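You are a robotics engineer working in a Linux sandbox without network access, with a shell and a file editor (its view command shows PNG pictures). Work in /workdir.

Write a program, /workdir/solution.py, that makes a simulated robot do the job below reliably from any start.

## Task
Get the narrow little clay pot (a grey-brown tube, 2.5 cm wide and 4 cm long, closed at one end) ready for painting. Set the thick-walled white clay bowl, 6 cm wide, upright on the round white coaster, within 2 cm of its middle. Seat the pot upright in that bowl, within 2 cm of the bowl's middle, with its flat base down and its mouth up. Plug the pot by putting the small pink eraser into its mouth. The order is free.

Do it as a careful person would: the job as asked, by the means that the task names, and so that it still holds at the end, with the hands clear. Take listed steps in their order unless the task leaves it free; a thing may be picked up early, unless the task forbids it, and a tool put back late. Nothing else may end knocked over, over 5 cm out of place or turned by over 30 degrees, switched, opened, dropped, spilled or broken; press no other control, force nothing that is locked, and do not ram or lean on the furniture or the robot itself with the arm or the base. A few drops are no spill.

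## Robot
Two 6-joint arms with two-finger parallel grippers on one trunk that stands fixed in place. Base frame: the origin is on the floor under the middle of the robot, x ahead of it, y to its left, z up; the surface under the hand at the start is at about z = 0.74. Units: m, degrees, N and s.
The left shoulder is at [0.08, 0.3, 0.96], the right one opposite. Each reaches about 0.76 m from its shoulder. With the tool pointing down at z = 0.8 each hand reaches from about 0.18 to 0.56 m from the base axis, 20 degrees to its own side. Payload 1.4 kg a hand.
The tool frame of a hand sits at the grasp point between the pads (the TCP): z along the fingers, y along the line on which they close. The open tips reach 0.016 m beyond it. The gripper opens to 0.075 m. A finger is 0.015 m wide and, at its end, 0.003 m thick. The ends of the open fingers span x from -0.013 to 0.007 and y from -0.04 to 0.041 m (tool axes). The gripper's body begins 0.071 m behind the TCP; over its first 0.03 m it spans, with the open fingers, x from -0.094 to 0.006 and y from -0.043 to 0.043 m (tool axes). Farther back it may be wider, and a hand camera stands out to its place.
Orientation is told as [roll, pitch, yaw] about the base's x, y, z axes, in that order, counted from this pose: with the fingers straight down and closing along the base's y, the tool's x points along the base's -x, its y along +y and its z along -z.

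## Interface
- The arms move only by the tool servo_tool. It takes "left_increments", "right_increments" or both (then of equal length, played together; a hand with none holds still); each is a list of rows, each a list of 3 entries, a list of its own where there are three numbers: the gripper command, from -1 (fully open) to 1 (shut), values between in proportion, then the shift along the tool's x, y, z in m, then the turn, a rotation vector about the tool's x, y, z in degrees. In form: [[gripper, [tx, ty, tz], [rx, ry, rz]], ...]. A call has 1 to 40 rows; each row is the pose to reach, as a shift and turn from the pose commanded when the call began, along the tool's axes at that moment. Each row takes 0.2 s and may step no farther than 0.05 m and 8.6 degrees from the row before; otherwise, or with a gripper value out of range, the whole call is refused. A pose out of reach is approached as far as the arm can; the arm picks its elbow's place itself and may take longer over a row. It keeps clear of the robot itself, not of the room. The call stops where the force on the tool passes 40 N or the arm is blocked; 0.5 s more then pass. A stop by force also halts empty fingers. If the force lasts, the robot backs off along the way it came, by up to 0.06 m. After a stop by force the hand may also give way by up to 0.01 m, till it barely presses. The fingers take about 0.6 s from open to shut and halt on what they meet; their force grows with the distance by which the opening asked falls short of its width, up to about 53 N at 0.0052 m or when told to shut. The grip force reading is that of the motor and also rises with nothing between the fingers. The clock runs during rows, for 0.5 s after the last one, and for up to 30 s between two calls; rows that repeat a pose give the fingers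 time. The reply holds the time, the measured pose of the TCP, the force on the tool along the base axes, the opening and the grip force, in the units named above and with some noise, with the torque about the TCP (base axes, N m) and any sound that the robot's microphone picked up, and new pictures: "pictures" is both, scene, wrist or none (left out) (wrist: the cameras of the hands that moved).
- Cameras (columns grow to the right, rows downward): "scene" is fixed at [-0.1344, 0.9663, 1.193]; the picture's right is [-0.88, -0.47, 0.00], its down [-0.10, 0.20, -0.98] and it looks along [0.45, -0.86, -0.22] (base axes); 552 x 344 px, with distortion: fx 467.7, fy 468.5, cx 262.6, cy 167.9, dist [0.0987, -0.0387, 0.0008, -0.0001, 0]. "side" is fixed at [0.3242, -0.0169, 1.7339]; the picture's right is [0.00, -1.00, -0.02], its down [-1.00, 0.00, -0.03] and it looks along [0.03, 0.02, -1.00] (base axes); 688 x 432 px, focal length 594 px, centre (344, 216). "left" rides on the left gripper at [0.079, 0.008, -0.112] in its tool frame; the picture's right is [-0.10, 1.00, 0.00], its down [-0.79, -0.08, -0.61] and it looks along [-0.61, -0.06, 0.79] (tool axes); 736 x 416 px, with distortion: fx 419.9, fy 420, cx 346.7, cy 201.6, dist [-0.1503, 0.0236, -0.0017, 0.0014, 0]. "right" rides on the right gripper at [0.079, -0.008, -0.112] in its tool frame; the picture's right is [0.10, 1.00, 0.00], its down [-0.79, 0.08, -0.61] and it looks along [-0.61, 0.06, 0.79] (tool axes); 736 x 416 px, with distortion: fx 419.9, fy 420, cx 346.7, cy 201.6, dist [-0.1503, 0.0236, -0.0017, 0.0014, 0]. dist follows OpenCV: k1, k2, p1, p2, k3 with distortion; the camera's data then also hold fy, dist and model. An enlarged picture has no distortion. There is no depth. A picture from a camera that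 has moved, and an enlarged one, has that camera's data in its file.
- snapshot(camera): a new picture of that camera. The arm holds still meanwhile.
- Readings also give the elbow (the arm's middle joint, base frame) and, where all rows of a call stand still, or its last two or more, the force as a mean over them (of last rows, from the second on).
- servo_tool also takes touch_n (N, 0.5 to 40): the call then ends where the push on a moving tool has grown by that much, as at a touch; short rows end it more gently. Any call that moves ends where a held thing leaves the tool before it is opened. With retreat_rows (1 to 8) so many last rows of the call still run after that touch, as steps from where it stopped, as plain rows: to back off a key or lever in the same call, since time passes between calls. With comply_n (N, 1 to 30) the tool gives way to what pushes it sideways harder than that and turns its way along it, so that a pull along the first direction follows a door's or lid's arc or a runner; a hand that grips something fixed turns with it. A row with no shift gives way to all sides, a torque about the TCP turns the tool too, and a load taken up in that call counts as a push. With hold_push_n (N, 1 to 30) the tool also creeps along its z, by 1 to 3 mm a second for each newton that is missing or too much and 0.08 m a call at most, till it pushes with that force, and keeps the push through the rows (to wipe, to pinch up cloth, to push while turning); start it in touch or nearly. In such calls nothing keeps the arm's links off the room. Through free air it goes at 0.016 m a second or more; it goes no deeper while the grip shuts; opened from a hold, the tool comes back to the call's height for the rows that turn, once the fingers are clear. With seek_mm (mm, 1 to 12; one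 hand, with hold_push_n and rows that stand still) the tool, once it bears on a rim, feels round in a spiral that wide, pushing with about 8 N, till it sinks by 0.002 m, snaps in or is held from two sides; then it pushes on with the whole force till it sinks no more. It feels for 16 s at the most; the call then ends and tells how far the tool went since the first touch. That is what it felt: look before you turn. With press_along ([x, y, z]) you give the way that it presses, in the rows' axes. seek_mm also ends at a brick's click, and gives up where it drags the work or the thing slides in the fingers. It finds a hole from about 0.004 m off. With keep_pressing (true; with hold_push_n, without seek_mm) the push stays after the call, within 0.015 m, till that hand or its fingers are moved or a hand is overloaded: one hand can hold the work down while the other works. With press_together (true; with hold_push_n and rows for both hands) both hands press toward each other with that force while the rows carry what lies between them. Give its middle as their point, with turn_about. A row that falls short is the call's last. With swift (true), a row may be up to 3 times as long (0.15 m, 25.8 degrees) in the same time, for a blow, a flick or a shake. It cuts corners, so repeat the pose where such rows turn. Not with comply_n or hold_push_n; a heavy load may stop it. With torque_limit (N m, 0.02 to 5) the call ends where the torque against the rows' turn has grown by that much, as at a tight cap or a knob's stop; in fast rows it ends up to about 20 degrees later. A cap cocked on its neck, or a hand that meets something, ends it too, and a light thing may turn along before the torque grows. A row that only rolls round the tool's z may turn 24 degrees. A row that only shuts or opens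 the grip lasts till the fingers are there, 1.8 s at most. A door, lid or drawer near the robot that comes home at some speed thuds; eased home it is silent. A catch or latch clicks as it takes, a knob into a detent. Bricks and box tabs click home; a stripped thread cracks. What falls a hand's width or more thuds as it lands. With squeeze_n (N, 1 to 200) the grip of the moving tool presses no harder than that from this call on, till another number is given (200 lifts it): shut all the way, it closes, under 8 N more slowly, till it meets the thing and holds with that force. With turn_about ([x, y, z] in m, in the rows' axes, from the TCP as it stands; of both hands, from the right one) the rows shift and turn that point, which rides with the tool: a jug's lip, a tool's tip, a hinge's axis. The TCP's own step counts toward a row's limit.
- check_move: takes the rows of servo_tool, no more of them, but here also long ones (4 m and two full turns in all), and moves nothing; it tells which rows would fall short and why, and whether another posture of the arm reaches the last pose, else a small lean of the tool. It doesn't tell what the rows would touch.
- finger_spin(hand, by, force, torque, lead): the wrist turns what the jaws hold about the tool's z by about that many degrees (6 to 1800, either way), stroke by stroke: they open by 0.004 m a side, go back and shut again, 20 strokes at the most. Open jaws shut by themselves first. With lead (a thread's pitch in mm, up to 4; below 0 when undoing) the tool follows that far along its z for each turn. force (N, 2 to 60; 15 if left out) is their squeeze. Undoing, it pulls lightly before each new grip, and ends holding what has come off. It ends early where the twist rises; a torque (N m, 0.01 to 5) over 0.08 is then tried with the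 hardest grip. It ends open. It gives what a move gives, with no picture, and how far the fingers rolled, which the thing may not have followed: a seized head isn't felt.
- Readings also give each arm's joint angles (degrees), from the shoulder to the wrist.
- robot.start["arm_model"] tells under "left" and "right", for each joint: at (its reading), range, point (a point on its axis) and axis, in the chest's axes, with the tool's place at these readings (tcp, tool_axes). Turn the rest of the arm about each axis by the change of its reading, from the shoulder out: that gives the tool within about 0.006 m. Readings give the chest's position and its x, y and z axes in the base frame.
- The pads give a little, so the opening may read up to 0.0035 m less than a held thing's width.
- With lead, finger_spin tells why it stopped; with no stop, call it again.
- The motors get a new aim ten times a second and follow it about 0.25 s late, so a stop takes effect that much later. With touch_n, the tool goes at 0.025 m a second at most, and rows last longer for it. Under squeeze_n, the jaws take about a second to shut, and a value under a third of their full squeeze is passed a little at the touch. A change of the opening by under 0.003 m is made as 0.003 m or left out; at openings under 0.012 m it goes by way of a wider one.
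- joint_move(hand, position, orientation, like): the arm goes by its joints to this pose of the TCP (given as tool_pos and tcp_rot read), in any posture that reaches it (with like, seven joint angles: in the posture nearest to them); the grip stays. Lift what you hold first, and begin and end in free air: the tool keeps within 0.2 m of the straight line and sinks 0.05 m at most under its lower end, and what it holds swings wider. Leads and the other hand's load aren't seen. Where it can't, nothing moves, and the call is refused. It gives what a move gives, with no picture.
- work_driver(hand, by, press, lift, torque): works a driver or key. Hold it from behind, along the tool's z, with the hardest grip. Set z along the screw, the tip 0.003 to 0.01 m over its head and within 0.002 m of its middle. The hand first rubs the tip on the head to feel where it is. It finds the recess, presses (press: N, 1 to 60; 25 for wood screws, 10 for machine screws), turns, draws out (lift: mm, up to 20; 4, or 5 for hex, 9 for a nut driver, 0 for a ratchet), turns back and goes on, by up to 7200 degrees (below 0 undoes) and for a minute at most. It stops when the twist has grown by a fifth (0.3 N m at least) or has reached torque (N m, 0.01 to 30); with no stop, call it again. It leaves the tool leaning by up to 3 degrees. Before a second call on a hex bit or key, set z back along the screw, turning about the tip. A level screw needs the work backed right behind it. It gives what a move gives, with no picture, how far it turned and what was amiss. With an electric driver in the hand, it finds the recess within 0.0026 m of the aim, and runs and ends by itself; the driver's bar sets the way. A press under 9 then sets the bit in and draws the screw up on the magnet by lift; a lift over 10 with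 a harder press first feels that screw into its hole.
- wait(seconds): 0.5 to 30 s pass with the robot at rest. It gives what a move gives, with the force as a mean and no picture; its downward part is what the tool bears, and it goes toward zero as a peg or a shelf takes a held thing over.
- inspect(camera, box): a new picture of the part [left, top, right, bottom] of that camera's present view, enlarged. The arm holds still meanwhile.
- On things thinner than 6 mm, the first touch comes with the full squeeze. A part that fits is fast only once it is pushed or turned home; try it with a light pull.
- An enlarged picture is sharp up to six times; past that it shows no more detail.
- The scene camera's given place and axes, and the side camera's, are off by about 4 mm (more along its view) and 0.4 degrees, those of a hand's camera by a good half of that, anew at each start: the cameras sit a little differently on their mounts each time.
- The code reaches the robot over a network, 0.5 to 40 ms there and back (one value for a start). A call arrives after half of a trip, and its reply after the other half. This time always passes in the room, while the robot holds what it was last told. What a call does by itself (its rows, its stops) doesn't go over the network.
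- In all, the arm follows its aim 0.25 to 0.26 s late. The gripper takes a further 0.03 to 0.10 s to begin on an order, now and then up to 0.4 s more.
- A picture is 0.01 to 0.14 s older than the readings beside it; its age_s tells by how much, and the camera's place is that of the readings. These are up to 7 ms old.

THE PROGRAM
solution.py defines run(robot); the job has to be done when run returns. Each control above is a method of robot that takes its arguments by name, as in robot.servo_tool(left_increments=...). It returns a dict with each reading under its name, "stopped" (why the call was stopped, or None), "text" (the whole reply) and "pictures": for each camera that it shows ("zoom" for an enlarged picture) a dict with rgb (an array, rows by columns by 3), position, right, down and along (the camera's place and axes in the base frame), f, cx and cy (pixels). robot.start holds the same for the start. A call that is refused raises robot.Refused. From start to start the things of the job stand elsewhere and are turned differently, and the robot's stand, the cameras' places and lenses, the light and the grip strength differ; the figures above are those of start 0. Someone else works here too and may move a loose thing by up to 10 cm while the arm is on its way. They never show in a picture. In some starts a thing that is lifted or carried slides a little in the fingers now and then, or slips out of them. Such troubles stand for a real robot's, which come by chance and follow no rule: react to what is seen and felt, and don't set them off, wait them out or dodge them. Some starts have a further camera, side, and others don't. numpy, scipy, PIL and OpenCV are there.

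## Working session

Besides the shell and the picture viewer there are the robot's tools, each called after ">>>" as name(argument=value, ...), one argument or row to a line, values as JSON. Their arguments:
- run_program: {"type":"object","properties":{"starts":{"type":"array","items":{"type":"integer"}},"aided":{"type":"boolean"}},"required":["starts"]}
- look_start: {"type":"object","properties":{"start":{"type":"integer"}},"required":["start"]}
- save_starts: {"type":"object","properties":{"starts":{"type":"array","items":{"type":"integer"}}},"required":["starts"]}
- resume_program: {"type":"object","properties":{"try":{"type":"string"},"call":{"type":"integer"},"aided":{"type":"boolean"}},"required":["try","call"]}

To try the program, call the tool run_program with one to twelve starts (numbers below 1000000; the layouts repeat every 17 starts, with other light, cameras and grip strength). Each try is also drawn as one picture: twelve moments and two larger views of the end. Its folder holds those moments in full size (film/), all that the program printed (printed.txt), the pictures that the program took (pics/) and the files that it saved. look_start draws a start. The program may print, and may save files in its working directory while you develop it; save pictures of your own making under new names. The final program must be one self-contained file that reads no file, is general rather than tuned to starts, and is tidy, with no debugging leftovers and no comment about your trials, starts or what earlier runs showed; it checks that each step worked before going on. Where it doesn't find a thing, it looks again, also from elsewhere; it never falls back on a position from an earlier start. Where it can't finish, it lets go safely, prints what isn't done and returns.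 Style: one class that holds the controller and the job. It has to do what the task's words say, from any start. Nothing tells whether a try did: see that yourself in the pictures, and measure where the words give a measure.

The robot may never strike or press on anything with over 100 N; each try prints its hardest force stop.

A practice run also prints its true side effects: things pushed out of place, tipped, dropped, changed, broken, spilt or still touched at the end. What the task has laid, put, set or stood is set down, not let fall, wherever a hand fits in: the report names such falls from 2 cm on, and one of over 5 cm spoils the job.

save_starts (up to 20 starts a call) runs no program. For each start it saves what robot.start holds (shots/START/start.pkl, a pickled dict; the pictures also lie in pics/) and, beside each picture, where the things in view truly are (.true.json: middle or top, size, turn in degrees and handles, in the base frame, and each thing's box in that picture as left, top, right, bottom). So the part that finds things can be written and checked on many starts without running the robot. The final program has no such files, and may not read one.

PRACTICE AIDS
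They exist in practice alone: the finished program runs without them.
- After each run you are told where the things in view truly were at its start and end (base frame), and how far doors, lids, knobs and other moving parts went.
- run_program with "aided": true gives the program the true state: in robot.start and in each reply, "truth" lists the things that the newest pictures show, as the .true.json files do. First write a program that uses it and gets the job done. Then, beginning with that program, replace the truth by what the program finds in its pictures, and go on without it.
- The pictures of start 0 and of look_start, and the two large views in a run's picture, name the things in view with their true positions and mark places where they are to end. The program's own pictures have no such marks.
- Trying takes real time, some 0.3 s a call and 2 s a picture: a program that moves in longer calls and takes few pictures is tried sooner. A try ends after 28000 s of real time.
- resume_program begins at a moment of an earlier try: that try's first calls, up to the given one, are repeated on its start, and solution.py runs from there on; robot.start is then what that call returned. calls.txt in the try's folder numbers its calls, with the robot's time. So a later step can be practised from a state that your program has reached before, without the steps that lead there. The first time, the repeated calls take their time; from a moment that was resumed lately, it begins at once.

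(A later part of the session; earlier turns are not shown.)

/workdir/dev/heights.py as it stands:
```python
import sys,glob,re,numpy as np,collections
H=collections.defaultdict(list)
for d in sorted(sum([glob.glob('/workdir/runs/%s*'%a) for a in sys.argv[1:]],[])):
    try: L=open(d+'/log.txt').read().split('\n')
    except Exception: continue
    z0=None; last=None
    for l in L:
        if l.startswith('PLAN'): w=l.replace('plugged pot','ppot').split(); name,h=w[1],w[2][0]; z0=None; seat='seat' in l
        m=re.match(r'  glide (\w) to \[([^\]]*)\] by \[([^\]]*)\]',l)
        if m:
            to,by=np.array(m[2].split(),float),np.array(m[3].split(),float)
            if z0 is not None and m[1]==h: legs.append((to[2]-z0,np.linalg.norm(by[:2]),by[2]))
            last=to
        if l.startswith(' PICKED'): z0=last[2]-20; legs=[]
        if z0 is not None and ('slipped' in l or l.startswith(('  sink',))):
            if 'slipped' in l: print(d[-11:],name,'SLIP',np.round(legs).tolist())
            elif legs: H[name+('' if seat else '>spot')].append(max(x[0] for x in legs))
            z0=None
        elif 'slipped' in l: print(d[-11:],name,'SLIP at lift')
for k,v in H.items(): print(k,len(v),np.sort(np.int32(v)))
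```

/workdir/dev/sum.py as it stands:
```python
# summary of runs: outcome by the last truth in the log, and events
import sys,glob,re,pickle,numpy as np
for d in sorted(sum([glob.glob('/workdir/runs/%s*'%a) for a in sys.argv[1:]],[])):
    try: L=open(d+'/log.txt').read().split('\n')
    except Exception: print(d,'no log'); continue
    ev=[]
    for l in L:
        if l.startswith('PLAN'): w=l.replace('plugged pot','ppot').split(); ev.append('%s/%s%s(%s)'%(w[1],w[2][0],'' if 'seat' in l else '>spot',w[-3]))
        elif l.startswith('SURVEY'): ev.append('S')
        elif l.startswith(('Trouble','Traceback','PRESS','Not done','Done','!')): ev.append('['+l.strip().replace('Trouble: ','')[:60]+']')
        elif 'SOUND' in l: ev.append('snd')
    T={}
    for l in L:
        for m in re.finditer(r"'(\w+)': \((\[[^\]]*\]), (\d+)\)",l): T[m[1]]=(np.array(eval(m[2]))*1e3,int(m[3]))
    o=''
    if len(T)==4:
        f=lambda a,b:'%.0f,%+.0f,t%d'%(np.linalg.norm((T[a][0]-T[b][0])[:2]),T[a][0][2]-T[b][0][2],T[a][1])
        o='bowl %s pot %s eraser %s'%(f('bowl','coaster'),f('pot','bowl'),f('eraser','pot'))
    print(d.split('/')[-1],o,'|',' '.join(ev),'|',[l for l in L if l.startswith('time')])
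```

>>> run_program(
  starts=[68,69,70,71,72,73,74,75,76,77,78,79],
  aided=false,
)

```text
start 68: the program ran to its end; ended at 410 s after 315 calls; force stops 0; side effects: none; picture: runs/033_start68/film.png
truly, at the start (base frame, m): clay pinch bowl middle [0.467, 0.112, 0.751], turned -90.0 degrees; round clay coaster middle [0.495, -0.015, 0.744], turned -90.0 degrees; tall clay pot middle [0.458, -0.097, 0.753], turned -170.0 degrees; pink eraser middle [0.535, 0.14, 0.753], turned -91.0 degrees; sanding sponge middle [0.443, 0.273, 0.753]; front end flap middle [0.568, -0.341, 0.892], turned to 22.0 degrees (shut -90.0, open 22.0); terracotta clay pack middle [0.46, -0.2, 0.755], turned -90.0 degrees; emery cloth middle [0.541, 0.35, 0.743], its own corners [[0.491, 0.376, 0.755], [0.447, 0.304, 0.744], [0.658, 0.337, 0.745], [0.624, 0.384, 0.74]], 100% lying open; yellow slip cup middle [0.535, -0.221, 0.756], turned -90.0 degrees; round sponge middle [0.483, -0.451, 0.754]; paper towel middle [0.506, 0.146, 0.74], its own corners [[0.433, 0.225, 0.74], [0.441, 0.042, 0.74], [0.596, 0.054, 0.74], [0.56, 0.266, 0.74]], 100% lying open; clay pack middle [0.628, -0.334, 0.774], turned -85.0 degrees; pink sponge middle [0.6, 0.435, 0.756]; clay stopper middle [0.461, 0.073, 0.748], turned -90.0 degrees; paper towel middle [0.512, 0.086, 0.741], its own corners [[0.429, 0.22, 0.74], [0.452, -0.088, 0.74], [0.631, -0.007, 0.74], [0.592, 0.231, 0.741]], 100% lying open; near side flap middle [0.689, -0.226, 0.871], turned to 78.0 degrees (shut -90.0, open 78.0)
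truly, at the end (base frame, m): clay pinch bowl middle [0.492, -0.019, 0.757], turned -99.0 degrees; round clay coaster middle [0.493, -0.017, 0.744], turned -91.0 degrees; tall clay pot middle [0.493, -0.019, 0.778], turned -150.0 degrees; pink eraser middle [0.493, -0.019, 0.794], turned -167.0 degrees; front end flap middle [0.568, -0.341, 0.892], turned to 22.0 degrees (shut -90.0, open 22.0); sanding sponge middle [0.443, 0.273, 0.753]; terracotta clay pack middle [0.46, -0.2, 0.755], turned -90.0 degrees; round sponge middle [0.483, -0.451, 0.754]; emery cloth middle [0.541, 0.35, 0.743], its own corners [[0.491, 0.376, 0.755], [0.447, 0.304, 0.744], [0.658, 0.337, 0.745], [0.624, 0.384, 0.74]], 100% lying open; yellow slip cup middle [0.535, -0.221, 0.756], turned -90.0 degrees; clay pack middle [0.628, -0.334, 0.774], turned -85.0 degrees; paper towel middle [0.506, 0.146, 0.74], its own corners [[0.433, 0.225, 0.74], [0.441, 0.042, 0.74], [0.596, 0.054, 0.74], [0.56, 0.266, 0.74]], 100% lying open; pink sponge middle [0.6, 0.435, 0.756]; lump of soft clay middle [0.42, 0.635, 0.766]; clay stopper middle [0.461, 0.073, 0.748], turned -90.0 degrees; near side flap middle [0.689, -0.226, 0.871], turned to 78.0 degrees (shut -90.0, open 78.0)
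truly, parts that move: front end flap turns from -90 (shut) to 22 (open) degrees: 22 at the start, 22 to 22 on the way, 22 at the end; near side flap turns from -90 (shut) to 78 (open) degrees: 78 at the start, 78 to 78 on the way, 78 at the end; far side flap turns from -90 (shut) to 26 (open) degrees: 26 at the start, 26 to 26 on the way, 26 at the end
Done.
time 938 cpu 141 mem 320

start 69: the program ran to its end; ended at 330 s after 250 calls; force stops 0; side effects: none; picture: runs/033_start69/film.png
truly, at the start (base frame, m): clay pinch bowl middle [0.482, 0.235, 0.751], turned 16.0 degrees; round clay coaster middle [0.495, 0.085, 0.744], turned -90.0 degrees; tall clay pot middle [0.458, 0.003, 0.753], turned -170.0 degrees; pink eraser middle [0.559, 0.281, 0.753], turned 64.0 degrees; sanding sponge middle [0.443, 0.373, 0.753]; round sponge middle [0.483, -0.351, 0.754]; front end flap middle [0.568, -0.241, 0.892], turned to 22.0 degrees (shut -90.0, open 22.0); paper towel middle [0.506, 0.246, 0.74], its own corners [[0.433, 0.325, 0.74], [0.441, 0.142, 0.74], [0.596, 0.154, 0.74], [0.56, 0.366, 0.74]], 100% lying open; clay stopper middle [0.461, 0.173, 0.748], turned -90.0 degrees; paper towel middle [0.512, 0.186, 0.741], its own corners [[0.429, 0.32, 0.74], [0.452, 0.012, 0.74], [0.631, 0.093, 0.74], [0.592, 0.331, 0.741]], 100% lying open; small clay dish middle [0.51, 0.147, 0.747], turned -90.0 degrees; emery cloth middle [0.541, 0.45, 0.743], its own corners [[0.491, 0.476, 0.755], [0.447, 0.404, 0.744], [0.658, 0.437, 0.745], [0.624, 0.484, 0.74]], 100% lying open; terracotta clay pack middle [0.46, -0.1, 0.755], turned -90.0 degrees; steel modelling tool middle [0.606, 0.231, 0.743], turned 91.0 degrees; yellow slip cup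 middle [0.535, -0.121, 0.756], turned -90.0 degrees; clay pack middle [0.628, -0.234, 0.774], turned -85.0 degrees
truly, at the end (base frame, m): clay pinch bowl middle [0.497, 0.082, 0.757], turned -14.0 degrees; round clay coaster middle [0.497, 0.083, 0.744], turned -90.0 degrees; tall clay pot middle [0.497, 0.082, 0.777], turned -96.0 degrees; pink eraser middle [0.497, 0.081, 0.79], turned 68.0 degrees; sanding sponge middle [0.443, 0.373, 0.753]; round sponge middle [0.483, -0.351, 0.754]; front end flap middle [0.568, -0.241, 0.892], turned to 22.0 degrees (shut -90.0, open 22.0); paper towel middle [0.506, 0.246, 0.74], its own corners [[0.433, 0.325, 0.74], [0.441, 0.142, 0.74], [0.596, 0.154, 0.74], [0.56, 0.366, 0.74]], 100% lying open; clay stopper middle [0.461, 0.173, 0.748], turned -90.0 degrees; emery cloth middle [0.541, 0.45, 0.743], its own corners [[0.491, 0.476, 0.755], [0.447, 0.404, 0.744], [0.658, 0.437, 0.745], [0.624, 0.484, 0.74]], 100% lying open; paper towel middle [0.512, 0.186, 0.741], its own corners [[0.429, 0.32, 0.74], [0.452, 0.012, 0.742], [0.631, 0.093, 0.74], [0.592, 0.331, 0.741]], 100% lying open; small clay dish middle [0.51, 0.147, 0.747], turned -90.0 degrees; terracotta clay pack middle [0.46, -0.1, 0.755], turned -90.0 degrees; steel modelling tool middle [0.606, 0.231, 0.743], turned 91.0 degrees; yellow slip cup middle [0.535, -0.121, 0.756], turned -90.0 degrees; clay pack middle [0.628, -0.234, 0.774], turned -85.0 degrees
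truly, parts that move: front end flap turns from -90 (shut) to 22 (open) degrees: 22 at the start, 22 to 22 on the way, 22 at the end; far side flap turns from -90 (shut) to 26 (open) degrees: 26 at the start, 26 to 26 on the way, 26 at the end; near side flap turns from -90 (shut) to 78 (open) degrees: 78 at the start, 78 to 78 on the way, 78 at the end
Done.
time 783 cpu 119 mem 325

start 70: the program ran to its end; ended at 345 s after 257 calls; force stops 0; side effects: none; picture: runs/033_start70/film.png
truly, at the start (base frame, m): clay pinch bowl middle [0.517, 0.112, 0.751], turned -90.0 degrees; round clay coaster middle [0.545, -0.015, 0.744], turned -90.0 degrees; tall clay pot middle [0.508, -0.097, 0.753], turned -170.0 degrees; pink eraser middle [0.585, 0.14, 0.753], turned -91.0 degrees; sanding sponge middle [0.493, 0.273, 0.753]; terracotta clay pack middle [0.51, -0.2, 0.755], turned -90.0 degrees; front end flap middle [0.618, -0.341, 0.892], turned to 22.0 degrees (shut -90.0, open 22.0); emery cloth middle [0.591, 0.35, 0.743], its own corners [[0.541, 0.376, 0.755], [0.497, 0.304, 0.744], [0.708, 0.337, 0.745], [0.674, 0.384, 0.74]], 100% lying open; round sponge middle [0.533, -0.451, 0.754]; yellow slip cup middle [0.585, -0.221, 0.756], turned -90.0 degrees; paper towel middle [0.556, 0.146, 0.74], its own corners [[0.483, 0.225, 0.74], [0.491, 0.042, 0.74], [0.646, 0.054, 0.74], [0.61, 0.266, 0.74]], 100% lying open; clay stopper middle [0.511, 0.073, 0.748], turned -90.0 degrees; clay pack middle [0.678, -0.334, 0.774], turned -85.0 degrees; paper towel middle [0.562, 0.086, 0.741], its own corners [[0.479, 0.22, 0.74], [0.502, -0.088, 0.74], [0.681, -0.007, 0.74], [0.642, 0.231, 0.741]], 100% lying open; pink sponge middle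 [0.65, 0.435, 0.756]; small clay dish middle [0.56, 0.047, 0.747], turned -90.0 degrees
truly, at the end (base frame, m): clay pinch bowl middle [0.544, -0.018, 0.757], turned -60.0 degrees; round clay coaster middle [0.546, -0.015, 0.744], turned -90.0 degrees; tall clay pot middle [0.544, -0.018, 0.778], turned -164.0 degrees; pink eraser middle [0.545, -0.017, 0.792], turned 180.0 degrees; sanding sponge middle [0.493, 0.273, 0.753]; front end flap middle [0.618, -0.341, 0.892], turned to 22.0 degrees (shut -90.0, open 22.0); terracotta clay pack middle [0.51, -0.2, 0.755], turned -90.0 degrees; round sponge middle [0.533, -0.451, 0.754]; emery cloth middle [0.591, 0.35, 0.743], its own corners [[0.541, 0.376, 0.755], [0.497, 0.304, 0.744], [0.708, 0.337, 0.745], [0.674, 0.384, 0.74]], 100% lying open; yellow slip cup middle [0.585, -0.221, 0.756], turned -90.0 degrees; paper towel middle [0.556, 0.146, 0.74], its own corners [[0.483, 0.225, 0.74], [0.491, 0.042, 0.74], [0.646, 0.054, 0.74], [0.61, 0.266, 0.74]], 100% lying open; clay stopper middle [0.511, 0.073, 0.748], turned -90.0 degrees; lump of soft clay middle [0.47, 0.635, 0.766]; pink sponge middle [0.65, 0.435, 0.756]; clay pack middle [0.678, -0.334, 0.774], turned -85.0 degrees; canvas board middle [0.495, 0.63, 0.746], turned -90.0 degrees
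truly, parts that move: front end flap turns from -90 (shut) to 22 (open) degrees: 22 at the start, 22 to 22 on the way, 22 at the end; near side flap turns from -90 (shut) to 78 (open) degrees: 78 at the start, 78 to 78 on the way, 78 at the end; far side flap turns from -90 (shut) to 26 (open) degrees: 26 at the start, 26 to 26 on the way, 26 at the end
Done.
time 827 cpu 123 mem 320

start 71: the program ran to its end; ended at 462 s after 312 calls; force stops 0; side effects: none; picture: runs/033_start71/film.png
truly, at the start (base frame, m): clay pinch bowl middle [0.488, 0.14, 0.751], turned -179.0 degrees; round clay coaster middle [0.508, -0.071, 0.744], turned 47.0 degrees; tall clay pot middle [0.547, -0.115, 0.752], turned -27.0 degrees; pink eraser middle [0.609, 0.091, 0.753], turned -157.0 degrees; sanding sponge middle [0.493, 0.273, 0.753]; terracotta clay pack middle [0.51, -0.2, 0.755], turned -90.0 degrees; front end flap middle [0.618, -0.341, 0.892], turned to 22.0 degrees (shut -90.0, open 22.0); round sponge middle [0.533, -0.451, 0.754]; emery cloth middle [0.591, 0.35, 0.743], its own corners [[0.541, 0.376, 0.755], [0.497, 0.304, 0.744], [0.708, 0.337, 0.745], [0.674, 0.384, 0.74]], 100% lying open; yellow slip cup middle [0.585, -0.221, 0.756], turned -90.0 degrees; paper towel middle [0.556, 0.146, 0.74], its own corners [[0.483, 0.225, 0.74], [0.491, 0.042, 0.74], [0.646, 0.054, 0.74], [0.61, 0.266, 0.74]], 100% lying open; clay stopper middle [0.511, 0.073, 0.748], turned -90.0 degrees; clay pack middle [0.678, -0.334, 0.774], turned -85.0 degrees; pink sponge middle [0.65, 0.435, 0.756]; paper towel middle [0.562, 0.086, 0.741], its own corners [[0.479, 0.22, 0.74], [0.502, -0.088, 0.74], [0.681, -0.007, 0.74], [0.642, 0.231,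 0.741]], 100% lying open; small clay dish middle [0.56, 0.047, 0.747], turned -90.0 degrees
truly, at the end (base frame, m): clay pinch bowl middle [0.509, -0.073, 0.757], turned -108.0 degrees; round clay coaster middle [0.508, -0.071, 0.744], turned 46.0 degrees; tall clay pot middle [0.509, -0.073, 0.778], turned 39.0 degrees; pink eraser middle [0.509, -0.072, 0.792], turned -175.0 degrees; front end flap middle [0.618, -0.341, 0.892], turned to 22.0 degrees (shut -90.0, open 22.0); sanding sponge middle [0.493, 0.273, 0.753]; terracotta clay pack middle [0.51, -0.2, 0.755], turned -90.0 degrees; round sponge middle [0.533, -0.451, 0.754]; yellow slip cup middle [0.585, -0.221, 0.756], turned -90.0 degrees; emery cloth middle [0.591, 0.35, 0.743], its own corners [[0.541, 0.376, 0.755], [0.497, 0.304, 0.744], [0.708, 0.337, 0.745], [0.674, 0.384, 0.74]], 100% lying open; paper towel middle [0.556, 0.146, 0.74], its own corners [[0.483, 0.225, 0.74], [0.491, 0.042, 0.74], [0.646, 0.054, 0.74], [0.61, 0.266, 0.74]], 100% lying open; clay pack middle [0.678, -0.334, 0.774], turned -85.0 degrees; clay stopper middle [0.511, 0.073, 0.748], turned -90.0 degrees; pink sponge middle [0.65, 0.435, 0.756]; near side flap middle [0.739, -0.226, 0.871], turned to 78.0 degrees (shut -90.0, open 78.0); paper towel middle [0.562, 0.086, 0.741], its own corners [[0.479, 0.22, 0.74], [0.502, -0.088, 0.74], [0.681, -0.007, 0.74], [0.642, 0.231, 0.741]], 100% lying open
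truly, parts that move: front end flap turns from -90 (shut) to 22 (open) degrees: 22 at the start, 22 to 22 on the way, 22 at the end; near side flap turns from -90 (shut) to 78 (open) degrees: 78 at the start, 78 to 78 on the way, 78 at the end; far side flap turns from -90 (shut) to 26 (open) degrees: 26 at the start, 26 to 26 on the way, 26 at the end
Trouble: the pot slipped from the fingers
Done.
time 1002 cpu 193 mem 337

start 72: the program ran to its end; ended at 340 s after 259 calls; force stops 0; side effects: none; picture: runs/033_start72/film.png
truly, at the start (base frame, m): clay pinch bowl middle [0.415, 0.055, 0.751], turned 18.0 degrees; round clay coaster middle [0.445, -0.115, 0.744], turned -90.0 degrees; tall clay pot middle [0.408, -0.197, 0.753], turned -170.0 degrees; pink eraser middle [0.52, 0.005, 0.753], turned -39.0 degrees; terracotta clay pack middle [0.41, -0.3, 0.755], turned -90.0 degrees; yellow slip cup middle [0.485, -0.321, 0.756], turned -90.0 degrees; emery cloth middle [0.491, 0.25, 0.743], its own corners [[0.441, 0.276, 0.755], [0.397, 0.204, 0.744], [0.608, 0.237, 0.745], [0.574, 0.284, 0.74]], 100% lying open; front end flap middle [0.518, -0.441, 0.892], turned to 22.0 degrees (shut -90.0, open 22.0); sanding sponge middle [0.393, 0.173, 0.753]; pink sponge middle [0.55, 0.335, 0.756]; near side flap middle [0.639, -0.326, 0.871], turned to 78.0 degrees (shut -90.0, open 78.0); steel pottery rib middle [0.525, -0.139, 0.741], turned -90.0 degrees; care card middle [0.565, 0.44, 0.74], its own corners [[0.499, 0.407, 0.74], [0.626, 0.398, 0.74], [0.631, 0.473, 0.74], [0.504, 0.482, 0.74]], 100% lying open; clay coil middle [0.508, -0.109, 0.745], turned -132.0 degrees; lump of soft clay middle [0.37, 0.535, 0.766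]; clay roller middle [0.455, 0.53, 0.765], turned -90.0 degrees
truly, at the end (base frame, m): clay pinch bowl middle [0.443, -0.119, 0.757], turned -11.0 degrees; round clay coaster middle [0.446, -0.117, 0.744], turned -89.0 degrees; tall clay pot middle [0.443, -0.119, 0.778], turned 163.0 degrees; pink eraser middle [0.444, -0.12, 0.795], turned -16.0 degrees; front end flap middle [0.518, -0.441, 0.892], turned to 22.0 degrees (shut -90.0, open 22.0); terracotta clay pack middle [0.41, -0.3, 0.755], turned -90.0 degrees; yellow slip cup middle [0.485, -0.321, 0.756], turned -90.0 degrees; lump of soft clay middle [0.37, 0.535, 0.766]; sanding sponge middle [0.393, 0.173, 0.753]; emery cloth middle [0.491, 0.25, 0.743], its own corners [[0.441, 0.276, 0.755], [0.397, 0.204, 0.744], [0.608, 0.237, 0.745], [0.574, 0.284, 0.74]], 100% lying open; canvas board middle [0.395, 0.53, 0.746], turned -90.0 degrees; clay roller middle [0.455, 0.53, 0.765], turned -90.0 degrees; pink sponge middle [0.55, 0.335, 0.756]; near side flap middle [0.639, -0.326, 0.871], turned to 78.0 degrees (shut -90.0, open 78.0); round sponge middle [0.433, -0.551, 0.754]; care card middle [0.565, 0.44, 0.74], its own corners [[0.499, 0.407, 0.74], [0.626, 0.398, 0.74], [0.631, 0.473, 0.74], [0.504, 0.482, 0.74]], 100% lying open
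truly, parts that move: front end flap turns from -90 (shut) to 22 (open) degrees: 22 at the start, 22 to 22 on the way, 22 at the end; near side flap turns from -90 (shut) to 78 (open) degrees: 78 at the start, 78 to 78 on the way, 78 at the end; far side flap turns from -90 (shut) to 26 (open) degrees: 26 at the start, 26 to 26 on the way, 26 at the end
Done.
time 829 cpu 126 mem 317

start 73: the program ran to its end; ended at 407 s after 294 calls; force stops 0; side effects: none; picture: runs/033_start73/film.png
truly, at the start (base frame, m): clay pinch bowl middle [0.554, 0.132, 0.751], turned 72.0 degrees; round clay coaster middle [0.58, -0.068, 0.744], turned -104.0 degrees; tall clay pot middle [0.559, -0.116, 0.76], turned -77.0 degrees; pink eraser middle [0.599, 0.194, 0.753], turned -5.0 degrees; sanding sponge middle [0.543, 0.273, 0.753]; terracotta clay pack middle [0.56, -0.2, 0.755], turned -90.0 degrees; round sponge middle [0.583, -0.451, 0.754]; front end flap middle [0.668, -0.341, 0.892], turned to 22.0 degrees (shut -90.0, open 22.0); yellow slip cup middle [0.635, -0.221, 0.756], turned -90.0 degrees; emery cloth middle [0.641, 0.35, 0.743], its own corners [[0.591, 0.376, 0.755], [0.547, 0.304, 0.744], [0.758, 0.337, 0.745], [0.724, 0.384, 0.74]], 100% lying open; paper towel middle [0.606, 0.146, 0.74], its own corners [[0.533, 0.225, 0.74], [0.541, 0.042, 0.74], [0.696, 0.054, 0.74], [0.66, 0.266, 0.74]], 100% lying open; clay stopper middle [0.561, 0.073, 0.748], turned -90.0 degrees; paper towel middle [0.612, 0.086, 0.741], its own corners [[0.528, 0.22, 0.74], [0.552, -0.088, 0.74], [0.731, -0.007, 0.74], [0.692, 0.231, 0.741]], 100% lying open; clay pack middle [0.728, -0.334, 0.774], turned -85.0 degrees; pink sponge middle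 [0.7, 0.435, 0.756]; small clay dish middle [0.61, 0.047, 0.747], turned -90.0 degrees
truly, at the end (base frame, m): clay pinch bowl middle [0.585, -0.064, 0.757], turned 101.0 degrees; round clay coaster middle [0.583, -0.067, 0.744], turned -105.0 degrees; tall clay pot middle [0.585, -0.065, 0.778], turned -76.0 degrees; pink eraser middle [0.585, -0.065, 0.789], turned -74.0 degrees; sanding sponge middle [0.543, 0.273, 0.753]; terracotta clay pack middle [0.56, -0.2, 0.755], turned -90.0 degrees; front end flap middle [0.668, -0.341, 0.892], turned to 22.0 degrees (shut -90.0, open 22.0); round sponge middle [0.583, -0.451, 0.754]; emery cloth middle [0.641, 0.35, 0.743], its own corners [[0.591, 0.376, 0.755], [0.547, 0.304, 0.744], [0.758, 0.337, 0.745], [0.724, 0.384, 0.74]], 100% lying open; yellow slip cup middle [0.635, -0.221, 0.756], turned -90.0 degrees; paper towel middle [0.606, 0.146, 0.74], its own corners [[0.533, 0.225, 0.74], [0.541, 0.042, 0.74], [0.696, 0.054, 0.74], [0.66, 0.266, 0.74]], 100% lying open; clay stopper middle [0.564, 0.075, 0.748], turned -95.0 degrees; canvas board middle [0.545, 0.63, 0.746], turned -90.0 degrees
truly, parts that move: front end flap turns from -90 (shut) to 22 (open) degrees: 22 at the start, 22 to 22 on the way, 22 at the end; near side flap turns from -90 (shut) to 78 (open) degrees: 78 at the start, 78 to 78 on the way, 78 at the end; far side flap turns from -90 (shut) to 26 (open) degrees: 26 at the start, 26 to 26 on the way, 26 at the end
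Done.
time 859 cpu 121 mem 319

start 74: the program ran to its end; ended at 302 s after 209 calls; force stops 0; side effects: none; picture: runs/033_start74/film.png
truly, at the start (base frame, m): clay pinch bowl middle [0.481, 0.217, 0.751], turned -172.0 degrees; round clay coaster middle [0.518, -0.008, 0.744], turned 90.0 degrees; tall clay pot middle [0.507, -0.062, 0.76], turned -114.0 degrees; pink eraser middle [0.61, 0.181, 0.753], turned -156.0 degrees; sanding sponge middle [0.493, 0.323, 0.753]; round sponge middle [0.533, -0.401, 0.754]; front end flap middle [0.618, -0.291, 0.892], turned to 22.0 degrees (shut -90.0, open 22.0); terracotta clay pack middle [0.51, -0.15, 0.755], turned -90.0 degrees; paper towel middle [0.556, 0.196, 0.74], its own corners [[0.483, 0.275, 0.74], [0.491, 0.092, 0.74], [0.646, 0.104, 0.74], [0.61, 0.316, 0.74]], 100% lying open; clay stopper middle [0.511, 0.123, 0.748], turned -90.0 degrees; emery cloth middle [0.591, 0.4, 0.743], its own corners [[0.541, 0.426, 0.755], [0.497, 0.354, 0.744], [0.708, 0.387, 0.745], [0.674, 0.434, 0.74]], 100% lying open; yellow slip cup middle [0.585, -0.171, 0.756], turned -90.0 degrees; paper towel middle [0.562, 0.136, 0.741], its own corners [[0.478, 0.27, 0.741], [0.502, -0.038, 0.74], [0.681, 0.043, 0.74], [0.642, 0.281, 0.741]], 100% lying open; small clay dish middle [0.56, 0.097, 0.747], turned -90.0 degrees; clay pack middle [0.678, -0.284, 0.774], turned -85.0 degrees; steel modelling tool middle [0.656, 0.181, 0.743], turned 91.0 degrees
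truly, at the end (base frame, m): clay pinch bowl middle [0.52, -0.009, 0.757], turned -132.0 degrees; round clay coaster middle [0.518, -0.008, 0.744], turned 90.0 degrees; tall clay pot middle [0.52, -0.008, 0.778], turned -62.0 degrees; pink eraser middle [0.521, -0.008, 0.794], turned -151.0 degrees; sanding sponge middle [0.493, 0.323, 0.753]; front end flap middle [0.618, -0.291, 0.892], turned to 22.0 degrees (shut -90.0, open 22.0); round sponge middle [0.533, -0.401, 0.754]; terracotta clay pack middle [0.51, -0.15, 0.755], turned -90.0 degrees; emery cloth middle [0.591, 0.4, 0.743], its own corners [[0.541, 0.426, 0.755], [0.497, 0.354, 0.744], [0.708, 0.387, 0.745], [0.674, 0.434, 0.74]], 100% lying open; paper towel middle [0.556, 0.196, 0.74], its own corners [[0.483, 0.275, 0.74], [0.491, 0.092, 0.74], [0.646, 0.104, 0.74], [0.61, 0.316, 0.74]], 100% lying open; clay stopper middle [0.511, 0.123, 0.748], turned -90.0 degrees; yellow slip cup middle [0.585, -0.171, 0.756], turned -90.0 degrees; paper towel middle [0.562, 0.136, 0.741], its own corners [[0.479, 0.27, 0.74], [0.502, -0.038, 0.74], [0.681, 0.043, 0.74], [0.642, 0.281, 0.741]], 100% lying open; clay pack middle [0.678, -0.284, 0.774], turned -85.0 degrees; small clay dish middle [0.56, 0.097, 0.747], turned -90.0 degrees; pink sponge middle [0.65, 0.485, 0.756]
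truly, parts that move: front end flap turns from -90 (shut) to 22 (open) degrees: 22 at the start, 22 to 22 on the way, 22 at the end; far side flap turns from -90 (shut) to 26 (open) degrees: 26 at the start, 26 to 26 on the way, 26 at the end; near side flap turns from -90 (shut) to 78 (open) degrees: 78 at the start, 78 to 78 on the way, 78 at the end
Done.
time 699 cpu 101 mem 316

start 75: the program ran to its end; ended at 298 s after 229 calls; force stops 0; side effects: none; picture: runs/033_start75/film.png
truly, at the start (base frame, m): clay pinch bowl middle [0.384, 0.057, 0.751], turned 144.0 degrees; round clay coaster middle [0.429, -0.161, 0.744], turned -84.0 degrees; tall clay pot middle [0.408, -0.207, 0.76], turned -90.0 degrees; pink eraser middle [0.506, 0.044, 0.753], turned -70.0 degrees; terracotta clay pack middle [0.41, -0.3, 0.755], turned -90.0 degrees; yellow slip cup middle [0.485, -0.321, 0.756], turned -90.0 degrees; emery cloth middle [0.491, 0.25, 0.743], its own corners [[0.441, 0.276, 0.755], [0.397, 0.204, 0.744], [0.608, 0.237, 0.745], [0.574, 0.284, 0.74]], 100% lying open; sanding sponge middle [0.393, 0.173, 0.753]; front end flap middle [0.518, -0.441, 0.892], turned to 22.0 degrees (shut -90.0, open 22.0); pink sponge middle [0.55, 0.335, 0.756]; near side flap middle [0.639, -0.326, 0.871], turned to 78.0 degrees (shut -90.0, open 78.0); clay pack middle [0.578, -0.434, 0.774], turned -85.0 degrees; steel pottery rib middle [0.525, -0.139, 0.741], turned -90.0 degrees; clay coil middle [0.508, -0.109, 0.745], turned -132.0 degrees; care card middle [0.565, 0.44, 0.74], its own corners [[0.499, 0.407, 0.74], [0.626, 0.398, 0.74], [0.631, 0.473, 0.74], [0.504, 0.482, 0.74]], 100% lying open; lump of soft clay middle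 [0.37, 0.535, 0.766]
truly, at the end (base frame, m): clay pinch bowl middle [0.428, -0.158, 0.757], turned 156.0 degrees; round clay coaster middle [0.429, -0.161, 0.744], turned -84.0 degrees; tall clay pot middle [0.428, -0.158, 0.778], turned -151.0 degrees; pink eraser middle [0.429, -0.158, 0.79], turned 157.0 degrees; front end flap middle [0.518, -0.441, 0.892], turned to 22.0 degrees (shut -90.0, open 22.0); terracotta clay pack middle [0.41, -0.3, 0.755], turned -90.0 degrees; yellow slip cup middle [0.485, -0.321, 0.756], turned -90.0 degrees; sanding sponge middle [0.393, 0.173, 0.753]; emery cloth middle [0.491, 0.25, 0.743], its own corners [[0.441, 0.276, 0.755], [0.397, 0.204, 0.744], [0.608, 0.237, 0.745], [0.574, 0.284, 0.74]], 100% lying open; pink sponge middle [0.55, 0.335, 0.756]; round sponge middle [0.433, -0.551, 0.754]; near side flap middle [0.639, -0.326, 0.871], turned to 78.0 degrees (shut -90.0, open 78.0); clay pack middle [0.578, -0.434, 0.774], turned -85.0 degrees; steel pottery rib middle [0.525, -0.139, 0.741], turned -90.0 degrees; clay coil middle [0.508, -0.11, 0.745], turned -132.0 degrees; far side flap middle [0.658, -0.507, 0.894], turned to 26.0 degrees (shut -90.0, open 26.0)
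truly, parts that move: front end flap turns from -90 (shut) to 22 (open) degrees: 22 at the start, 22 to 22 on the way, 22 at the end; near side flap turns from -90 (shut) to 78 (open) degrees: 78 at the start, 78 to 78 on the way, 78 at the end; far side flap turns from -90 (shut) to 26 (open) degrees: 26 at the start, 26 to 26 on the way, 26 at the end
Done.
time 724 cpu 104 mem 316

start 76: the program ran to its end; ended at 352 s after 276 calls; force stops 0; side effects: none; picture: runs/033_start76/film.png
truly, at the start (base frame, m): clay pinch bowl middle [0.456, 0.195, 0.751], turned -74.0 degrees; round clay coaster middle [0.462, 0.008, 0.744], turned 79.0 degrees; tall clay pot middle [0.469, -0.05, 0.752], turned -5.0 degrees; pink eraser middle [0.53, 0.215, 0.753], turned 122.0 degrees; sanding sponge middle [0.443, 0.323, 0.753]; front end flap middle [0.568, -0.291, 0.892], turned to 22.0 degrees (shut -90.0, open 22.0); round sponge middle [0.483, -0.401, 0.754]; terracotta clay pack middle [0.46, -0.15, 0.755], turned -90.0 degrees; paper towel middle [0.506, 0.196, 0.74], its own corners [[0.433, 0.275, 0.74], [0.441, 0.092, 0.74], [0.596, 0.104, 0.74], [0.56, 0.316, 0.74]], 100% lying open; emery cloth middle [0.541, 0.4, 0.743], its own corners [[0.491, 0.426, 0.755], [0.447, 0.354, 0.744], [0.658, 0.387, 0.745], [0.624, 0.434, 0.74]], 100% lying open; yellow slip cup middle [0.535, -0.171, 0.756], turned -90.0 degrees; clay stopper middle [0.461, 0.123, 0.748], turned -90.0 degrees; paper towel middle [0.512, 0.136, 0.741], its own corners [[0.428, 0.27, 0.74], [0.452, -0.038, 0.74], [0.631, 0.043, 0.74], [0.592, 0.281, 0.741]], 100% lying open; clay pack middle [0.628, -0.284, 0.774], turned -85.0 degrees; small clay dish middle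 [0.51, 0.097, 0.747], turned -90.0 degrees; steel modelling tool middle [0.606, 0.181, 0.743], turned 91.0 degrees
truly, at the end (base frame, m): clay pinch bowl middle [0.458, 0.005, 0.757], turned -95.0 degrees; round clay coaster middle [0.458, 0.005, 0.744], turned 78.0 degrees; tall clay pot middle [0.458, 0.005, 0.778], turned -77.0 degrees; pink eraser middle [0.457, 0.006, 0.792], turned 123.0 degrees; front end flap middle [0.568, -0.291, 0.892], turned to 22.0 degrees (shut -90.0, open 22.0); sanding sponge middle [0.443, 0.323, 0.753]; round sponge middle [0.483, -0.401, 0.754]; terracotta clay pack middle [0.46, -0.15, 0.755], turned -90.0 degrees; emery cloth middle [0.541, 0.4, 0.743], its own corners [[0.491, 0.426, 0.755], [0.447, 0.354, 0.744], [0.658, 0.387, 0.745], [0.624, 0.434, 0.74]], 100% lying open; paper towel middle [0.506, 0.196, 0.74], its own corners [[0.433, 0.275, 0.74], [0.441, 0.092, 0.74], [0.596, 0.104, 0.74], [0.56, 0.316, 0.74]], 100% lying open; yellow slip cup middle [0.535, -0.171, 0.756], turned -90.0 degrees; clay stopper middle [0.461, 0.123, 0.748], turned -90.0 degrees; clay pack middle [0.628, -0.284, 0.774], turned -85.0 degrees; paper towel middle [0.512, 0.136, 0.741], its own corners [[0.429, 0.27, 0.74], [0.452, -0.038, 0.74], [0.631, 0.043, 0.74], [0.592, 0.281, 0.741]], 100% lying open; pink sponge middle [0.6, 0.485, 0.756]; far side flap middle [0.708, -0.357, 0.894], turned to 26.0 degrees (shut -90.0, open 26.0)
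truly, parts that move: front end flap turns from -90 (shut) to 22 (open) degrees: 22 at the start, 22 to 22 on the way, 22 at the end; far side flap turns from -90 (shut) to 26 (open) degrees: 26 at the start, 26 to 26 on the way, 26 at the end; near side flap turns from -90 (shut) to 78 (open) degrees: 78 at the start, 78 to 78 on the way, 78 at the end
Done.
time 867 cpu 131 mem 322

start 77: the program ran to its end; ended at 757 s after 528 calls; force stops 0; side effects: none; picture: runs/033_start77/film.png
truly, at the start (base frame, m): clay pinch bowl middle [0.628, 0.062, 0.751], turned 96.0 degrees; round clay coaster middle [0.554, -0.102, 0.744], turned -14.0 degrees; tall clay pot middle [0.561, -0.172, 0.76], turned -71.0 degrees; pink eraser middle [0.59, 0.122, 0.753], turned 179.0 degrees; sanding sponge middle [0.543, 0.223, 0.753]; terracotta clay pack middle [0.56, -0.25, 0.755], turned -90.0 degrees; yellow slip cup middle [0.635, -0.271, 0.756], turned -90.0 degrees; emery cloth middle [0.641, 0.3, 0.743], its own corners [[0.591, 0.326, 0.755], [0.547, 0.254, 0.744], [0.758, 0.287, 0.745], [0.724, 0.334, 0.74]], 100% lying open; front end flap middle [0.668, -0.391, 0.892], turned to 22.0 degrees (shut -90.0, open 22.0); round sponge middle [0.583, -0.501, 0.754]; paper towel middle [0.606, 0.096, 0.74], its own corners [[0.533, 0.175, 0.74], [0.541, -0.008, 0.74], [0.696, 0.004, 0.74], [0.66, 0.216, 0.74]], 100% lying open; lump of soft clay middle [0.52, 0.585, 0.766]; pink sponge middle [0.7, 0.385, 0.756]; canvas board middle [0.545, 0.58, 0.746], turned -90.0 degrees; clay stopper middle [0.561, 0.023, 0.748], turned -90.0 degrees; clay pack middle [0.728, -0.384, 0.774], turned -85.0 degrees
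truly, at the end (base frame, m): clay pinch bowl middle [0.553, -0.099, 0.757], turned 83.0 degrees; round clay coaster middle [0.554, -0.099, 0.744], turned -15.0 degrees; tall clay pot middle [0.554, -0.099, 0.778], turned -5.0 degrees; pink eraser middle [0.553, -0.1, 0.79], turned 158.0 degrees; terracotta clay pack middle [0.56, -0.25, 0.755], turned -90.0 degrees; sanding sponge middle [0.543, 0.223, 0.753]; front end flap middle [0.668, -0.391, 0.892], turned to 22.0 degrees (shut -90.0, open 22.0); round sponge middle [0.583, -0.501, 0.754]; yellow slip cup middle [0.635, -0.271, 0.756], turned -90.0 degrees; emery cloth middle [0.641, 0.3, 0.743], its own corners [[0.591, 0.326, 0.755], [0.547, 0.254, 0.744], [0.758, 0.287, 0.745], [0.724, 0.334, 0.74]], 100% lying open; pink sponge middle [0.7, 0.385, 0.756]; clay pack middle [0.728, -0.384, 0.774], turned -85.0 degrees; paper towel middle [0.608, 0.098, 0.74], its own corners [[0.536, 0.177, 0.74], [0.541, -0.004, 0.74], [0.696, 0.004, 0.74], [0.663, 0.217, 0.74]], 100% lying open
truly, parts that move: front end flap turns from -90 (shut) to 22 (open) degrees: 22 at the start, 22 to 22 on the way, 22 at the end; near side flap turns from -90 (shut) to 78 (open) degrees: 78 at the start, 78 to 78 on the way, 78 at the end; far side flap turns from -90 (shut) to 26 (open) degrees: 26 at the start, 26 to 26 on the way, 26 at the end
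Trouble: the pot was not where it had been
Trouble: the right arm does not reach that far
Trouble: the bowl slipped from the fingers
Done.
time 1342 cpu 301 mem 433

start 78: the program ran to its end; ended at 279 s after 213 calls; force stops 0; side effects: none; picture: runs/033_start78/film.png
truly, at the start (base frame, m): clay pinch bowl middle [0.425, 0.221, 0.751], turned 114.0 degrees; round clay coaster middle [0.401, -0.001, 0.744], turned 90.0 degrees; tall clay pot middle [0.411, -0.069, 0.76], turned -75.0 degrees; pink eraser middle [0.491, 0.224, 0.753], turned -25.0 degrees; front end flap middle [0.518, -0.291, 0.892], turned to 22.0 degrees (shut -90.0, open 22.0); sanding sponge middle [0.393, 0.323, 0.753]; round sponge middle [0.433, -0.401, 0.754]; paper towel middle [0.456, 0.196, 0.74], its own corners [[0.383, 0.275, 0.74], [0.391, 0.092, 0.74], [0.546, 0.104, 0.74], [0.51, 0.316, 0.74]], 100% lying open; emery cloth middle [0.491, 0.4, 0.743], its own corners [[0.441, 0.426, 0.755], [0.397, 0.354, 0.744], [0.608, 0.387, 0.745], [0.574, 0.434, 0.74]], 100% lying open; terracotta clay pack middle [0.41, -0.15, 0.755], turned -90.0 degrees; yellow slip cup middle [0.485, -0.171, 0.756], turned -90.0 degrees; clay pack middle [0.578, -0.284, 0.774], turned -85.0 degrees; clay stopper middle [0.411, 0.123, 0.748], turned -90.0 degrees; paper towel middle [0.462, 0.136, 0.741], its own corners [[0.378, 0.27, 0.741], [0.402, -0.038, 0.74], [0.581, 0.043, 0.74], [0.542, 0.281, 0.741]], 100% lying open; steel modelling tool middle [0.556, 0.181, 0.743], turned 91.0 degrees; small clay dish middle [0.46, 0.097, 0.747], turned -90.0 degrees
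truly, at the end (base frame, m): clay pinch bowl middle [0.401, -0.001, 0.757], turned 144.0 degrees; round clay coaster middle [0.4, -0.001, 0.744], turned 89.0 degrees; tall clay pot middle [0.401, -0.002, 0.778], turned -33.0 degrees; pink eraser middle [0.401, -0.003, 0.789], turned -50.0 degrees; front end flap middle [0.518, -0.291, 0.892], turned to 22.0 degrees (shut -90.0, open 22.0); sanding sponge middle [0.393, 0.323, 0.753]; round sponge middle [0.433, -0.401, 0.754]; emery cloth middle [0.491, 0.4, 0.743], its own corners [[0.441, 0.426, 0.755], [0.397, 0.354, 0.744], [0.608, 0.387, 0.745], [0.574, 0.434, 0.74]], 100% lying open; terracotta clay pack middle [0.41, -0.15, 0.755], turned -90.0 degrees; paper towel middle [0.456, 0.196, 0.74], its own corners [[0.383, 0.275, 0.74], [0.391, 0.092, 0.74], [0.546, 0.104, 0.74], [0.51, 0.316, 0.74]], 100% lying open; yellow slip cup middle [0.485, -0.171, 0.756], turned -90.0 degrees; clay pack middle [0.578, -0.284, 0.774], turned -85.0 degrees; clay stopper middle [0.411, 0.123, 0.748], turned -90.0 degrees; far side flap middle [0.658, -0.357, 0.894], turned to 26.0 degrees (shut -90.0, open 26.0); pink sponge middle [0.55, 0.485, 0.756]; paper towel middle [0.462, 0.136, 0.741], its own corners [[0.379, 0.27, 0.74], [0.402, -0.038, 0.74], [0.581, 0.043, 0.74], [0.542, 0.281, 0.741]], 100% lying open
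truly, parts that move: front end flap turns from -90 (shut) to 22 (open) degrees: 22 at the start, 22 to 22 on the way, 22 at the end; far side flap turns from -90 (shut) to 26 (open) degrees: 26 at the start, 26 to 26 on the way, 26 at the end; near side flap turns from -90 (shut) to 78 (open) degrees: 78 at the start, 78 to 78 on the way, 78 at the end
Done.
time 683 cpu 98 mem 323

start 79: the program ran to its end; ended at 280 s after 205 calls; force stops 0; side effects: none; picture: runs/033_start79/film.png
truly, at the start (base frame, m): clay pinch bowl middle [0.664, 0.271, 0.751], turned -166.0 degrees; round clay coaster middle [0.544, -0.007, 0.744], turned 40.0 degrees; tall clay pot middle [0.562, -0.066, 0.76], turned -84.0 degrees; pink eraser middle [0.662, 0.139, 0.753], turned 146.0 degrees; sanding sponge middle [0.543, 0.323, 0.753]; round sponge middle [0.583, -0.401, 0.754]; terracotta clay pack middle [0.56, -0.15, 0.755], turned -90.0 degrees; front end flap middle [0.668, -0.291, 0.892], turned to 22.0 degrees (shut -90.0, open 22.0); paper towel middle [0.606, 0.196, 0.74], its own corners [[0.533, 0.275, 0.74], [0.541, 0.092, 0.74], [0.696, 0.104, 0.74], [0.66, 0.316, 0.74]], 100% lying open; clay stopper middle [0.561, 0.123, 0.748], turned -90.0 degrees; emery cloth middle [0.641, 0.4, 0.743], its own corners [[0.591, 0.426, 0.755], [0.547, 0.354, 0.744], [0.758, 0.387, 0.745], [0.724, 0.434, 0.74]], 100% lying open; yellow slip cup middle [0.635, -0.171, 0.756], turned -90.0 degrees; paper towel middle [0.612, 0.136, 0.741], its own corners [[0.529, 0.27, 0.74], [0.552, -0.038, 0.74], [0.731, 0.043, 0.74], [0.692, 0.281, 0.74]], 100% lying open; small clay dish middle [0.61, 0.097, 0.747], turned -90.0 degrees; clay pack middle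 [0.728, -0.284, 0.774], turned -85.0 degrees; steel modelling tool middle [0.706, 0.181, 0.743], turned 91.0 degrees
truly, at the end (base frame, m): clay pinch bowl middle [0.544, -0.006, 0.757], turned 144.0 degrees; round clay coaster middle [0.545, -0.007, 0.744], turned 40.0 degrees; tall clay pot middle [0.544, -0.006, 0.778], turned -35.0 degrees; pink eraser middle [0.544, -0.007, 0.788], turned 128.0 degrees; sanding sponge middle [0.543, 0.323, 0.753]; round sponge middle [0.583, -0.401, 0.754]; front end flap middle [0.668, -0.291, 0.892], turned to 22.0 degrees (shut -90.0, open 22.0); terracotta clay pack middle [0.56, -0.15, 0.755], turned -90.0 degrees; emery cloth middle [0.641, 0.4, 0.743], its own corners [[0.591, 0.426, 0.755], [0.547, 0.354, 0.744], [0.758, 0.387, 0.745], [0.724, 0.434, 0.74]], 100% lying open; clay stopper middle [0.561, 0.123, 0.748], turned -90.0 degrees; paper towel middle [0.606, 0.196, 0.74], its own corners [[0.533, 0.275, 0.74], [0.541, 0.092, 0.74], [0.696, 0.104, 0.74], [0.66, 0.316, 0.74]], 100% lying open; yellow slip cup middle [0.635, -0.171, 0.756], turned -90.0 degrees; paper towel middle [0.612, 0.136, 0.741], its own corners [[0.529, 0.27, 0.74], [0.552, -0.038, 0.74], [0.731, 0.043, 0.74], [0.692, 0.281, 0.741]], 100% lying open; clay pack middle [0.728, -0.284, 0.774], turned -85.0 degrees
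truly, parts that move: front end flap turns from -90 (shut) to 22 (open) degrees: 22 at the start, 22 to 22 on the way, 22 at the end; near side flap turns from -90 (shut) to 78 (open) degrees: 78 at the start, 78 to 78 on the way, 78 at the end; far side flap turns from -90 (shut) to 26 (open) degrees: 26 at the start, 26 to 26 on the way, 26 at the end
Done.
time 658 cpu 86 mem 314
```

```bash
cd /workdir; python dev/sum.py 033; python dev/heights.py 033; grep -n -E "PLAN|Trouble|SURVEY|dest|PUT|PICKED|SOUND|SEAT" runs/033_start77/log.txt | cut -c1-250
```

```text
033_start68  | S pot/r>spot(0.53) eraser/l(0.99) bowl/l(1.09) ppot/l(1.21) ppot/r(1.19) [Done.] | ['time 938 cpu 141 mem 320']
033_start69  | S pot/l>spot(0.47) eraser/l(1.07) bowl/l(1.21) ppot/l(1.23) ppot/l(1.19) [Done.] | ['time 783 cpu 119 mem 325']
033_start70  | S pot/l>spot(0.37) eraser/l(0.53) bowl/l(1.06) ppot/l(1.19) ppot/r(1.15) [Done.] | ['time 827 cpu 123 mem 320']
033_start71  | S pot/r>spot(0.14) [the pot slipped from the fingers] S pot/r>spot(0.18) pot/r>spot(0.71) eraser/l(1.02) bowl/l(1.11) ppot/r(1.22) [Done.] | ['time 1002 cpu 193 mem 337']
033_start72  | S pot/r>spot(0.09) eraser/r(0.99) bowl/r(1.22) ppot/r(1.24) ppot/r(1.19) [Done.] | ['time 829 cpu 126 mem 317']
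033_start73  | S pot/l>spot(-0.02) eraser/l(0.75) bowl/l>spot(0.05) bowl/r(0.75) ppot/l(1.10) ppot/r(1.15) [Done.] | ['time 859 cpu 121 mem 319']
033_start74  | S pot/l>spot(0.85) eraser/l(0.63) bowl/l(1.14) ppot/l(1.21) [Done.] | ['time 699 cpu 101 mem 316']
033_start75  | S eraser/l>spot(0.97) eraser/r(1.23) bowl/r(1.23) ppot/r(0.93) [Done.] | ['time 724 cpu 104 mem 316']
033_start76  | S pot/l>spot(0.34) eraser/l(1.08) bowl/l(1.23) ppot/l(1.23) ppot/r(1.22) [Done.] | ['time 867 cpu 131 mem 322']
033_start77  | S eraser/l>spot(0.74) eraser/r(1.10) [the pot was not where it had been] S pot/r>spot(0.35) eraser/r(0.63) [the right arm does not reach that far] S eraser/r(0.71) bowl/r(0.02) [the bowl slipped from the fingers] S bowl/l(0.09) ppot/r(1.19) ppot/r(1.21) [Done.] | ['time 1342 cpu 301 mem 433']
033_start78  | S pot/l>spot(0.41) eraser/l(1.24) bowl/l(1.20) ppot/l(1.26) [Done.] | ['time 683 cpu 98 mem 323']
033_start79  | S pot/l>spot(0.20) eraser/l(0.59) bowl/l(0.84) ppot/l(1.18) [Done.] | ['time 658 cpu 86 mem 314']
033_start71 pot SLIP at lift
033_start77 bowl SLIP [[27.0, 0.0, 15.0]]
pot>spot 12 [24 35 39 40 40 41 43 46 48 48 50 52]
eraser 14 [61 62 62 62 62 62 63 63 63 63 63 63 63 64]
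bowl 12 [29 29 29 29 29 29 29 30 30 30 50 67]
ppot 19 [29 31 31 31 31 31 32 45 47 47 47 48 48 48 48 48 49 49 49]
bowl>spot 1 [26]
eraser>spot 2 [22 26]
5:SURVEY {'bowl': array([623.4,  55.6, 749.8]), 'coaster': array([ 547. , -107.1,  743.7]), 'pot': array([ 553.3, -178.1,  759.9]), 'eraser': array([586.8, 116.3, 751.9])} seats {'left': array([ 0.4, -1.9,  0. ]), 'right': array([-1.8,  1.3,  5.7])}
6:PLAN eraser left lean 35 z [0.54, 0.19, -0.82] -> (array([567. , -45. , 752.1]), array([0., 0., 1.])) v 0.74 t 24
22: PICKED
25:  dest None [567. -45. 740.] score 0.95 z [0.52, -0.3, -0.8] free 9.2
42: PUT
43:PLAN eraser right lean 25 z [0.36, 0.2, -0.91] -> seat v 1.10 t 102
64: PICKED
67:  dest pot [ 553.3 -178.   770.9] score 0.99 z [0.38, -0.01, -0.93] free 9.7
75:Trouble: the pot was not where it had been
79:  dest None [535. -21. 740.] score 1.13 z [0.32, 0.17, -0.93] free 8.7
95: PUT
101:SURVEY {'bowl': array([623.7,  56. , 749.8]), 'coaster': array([ 546. , -104.4,  743.6]), 'pot': array([ 522.8, -178.5,  759.9]), 'eraser': array([534.2, -23.7, 751.3])} seats {'left': array([ 0.5, -1.9, -0. ]), 'right': array([-1.9,  1.2,  5.6])
102:PLAN pot right lean 20 z [0.22, -0.27, -0.94] -> (array([ 633., -167.,  760.]), array([0., 0., 1.])) v 0.35 t 210
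121: PICKED
124:  dest None [ 633. -167.  740.] score 0.85 z [0.47, 0.07, -0.88] free 25.8
141: PUT
142:PLAN eraser right lean 30 z [0.55, 0.02, -0.83] -> seat v 0.63 t 290
158: PICKED
161:  dest pot [ 632.7 -167.1  770.7] score 0.73 z [0.47, 0.08, -0.88] free 10.3
169:Trouble: the right arm does not reach that far
173:  dest None [607. -73. 740.] score 0.86 z [0.45, 0.26, -0.85] free 11.2
189: PUT
195:SURVEY {'bowl': array([623.8,  56. , 749.7]), 'coaster': array([ 545.9, -104.3,  743.5]), 'pot': array([ 632.9, -166.9,  760. ]), 'eraser': array([606.5, -73. , 751.8])} seats {'left': array([-0.9, -1.8,  0.3]), 'right': array([-1.9,  1.2,  5.6])
196:PLAN eraser right lean 30 z [0.5, 0.09, -0.86] -> seat v 0.71 t 392
212: PICKED
215:  dest pot [ 632.9 -166.9  771. ] score 0.86 z [0.48, 0.08, -0.87] free 10.1
238: PUT
239:PLAN bowl right lean 45 z [0.62, 0.36, -0.7] -> seat v 0.02 t 487
255: PICKED
258:  dest coaster [ 545.9 -104.3  746.5] score 1.05 z [0.7, -0.12, -0.7] free -2.6
260:Trouble: the bowl slipped from the fingers
267:SURVEY {'bowl': array([620. ,  55.6, 749.7]), 'coaster': array([ 545.8, -104.5,  743.7]), 'plugged pot': array([ 633. , -167. ,  763.8])} seats {'left': array([-1. , -1.8,  0.3]), 'right': array([-1.9,  1.3,  5.7])}
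268:PLAN bowl left lean 40 z [0.57, -0.31, -0.76] -> seat v 0.09 t 546
284: PICKED
287:  dest coaster [ 545.8 -104.4  746.7] score 1.08 z [0.51, -0.43, -0.75] free 5.4
306: PUT
307:PLAN plugged pot right lean 35 z [0.57, 0.1, -0.82] -> seat v 1.19 t 628
323: PICKED
326:  dest bowl [ 544.1 -105.6  757. ] score 1.14 z [0.52, 0.18, -0.84] free 20.6
353: SEAT used [0. 0. 0.] base [-0.5 -0.7 10. ] lean [9.8 2.3] true tilt None bowl yaw None
354:PLAN plugged pot right lean 30 z [0.31, 0.13, -0.94] -> seat v 1.21 t 687
373: PICKED
376:  dest bowl [ 546.4 -106.   757.1] score 1.15 z [0.45, 0.18, -0.88] free 21.3
403: SEAT used [ 2.6  0.  -0.4] base [ 0.6 -0.6 10.6] lean [-0.2 -0. ] true tilt None bowl yaw None
```

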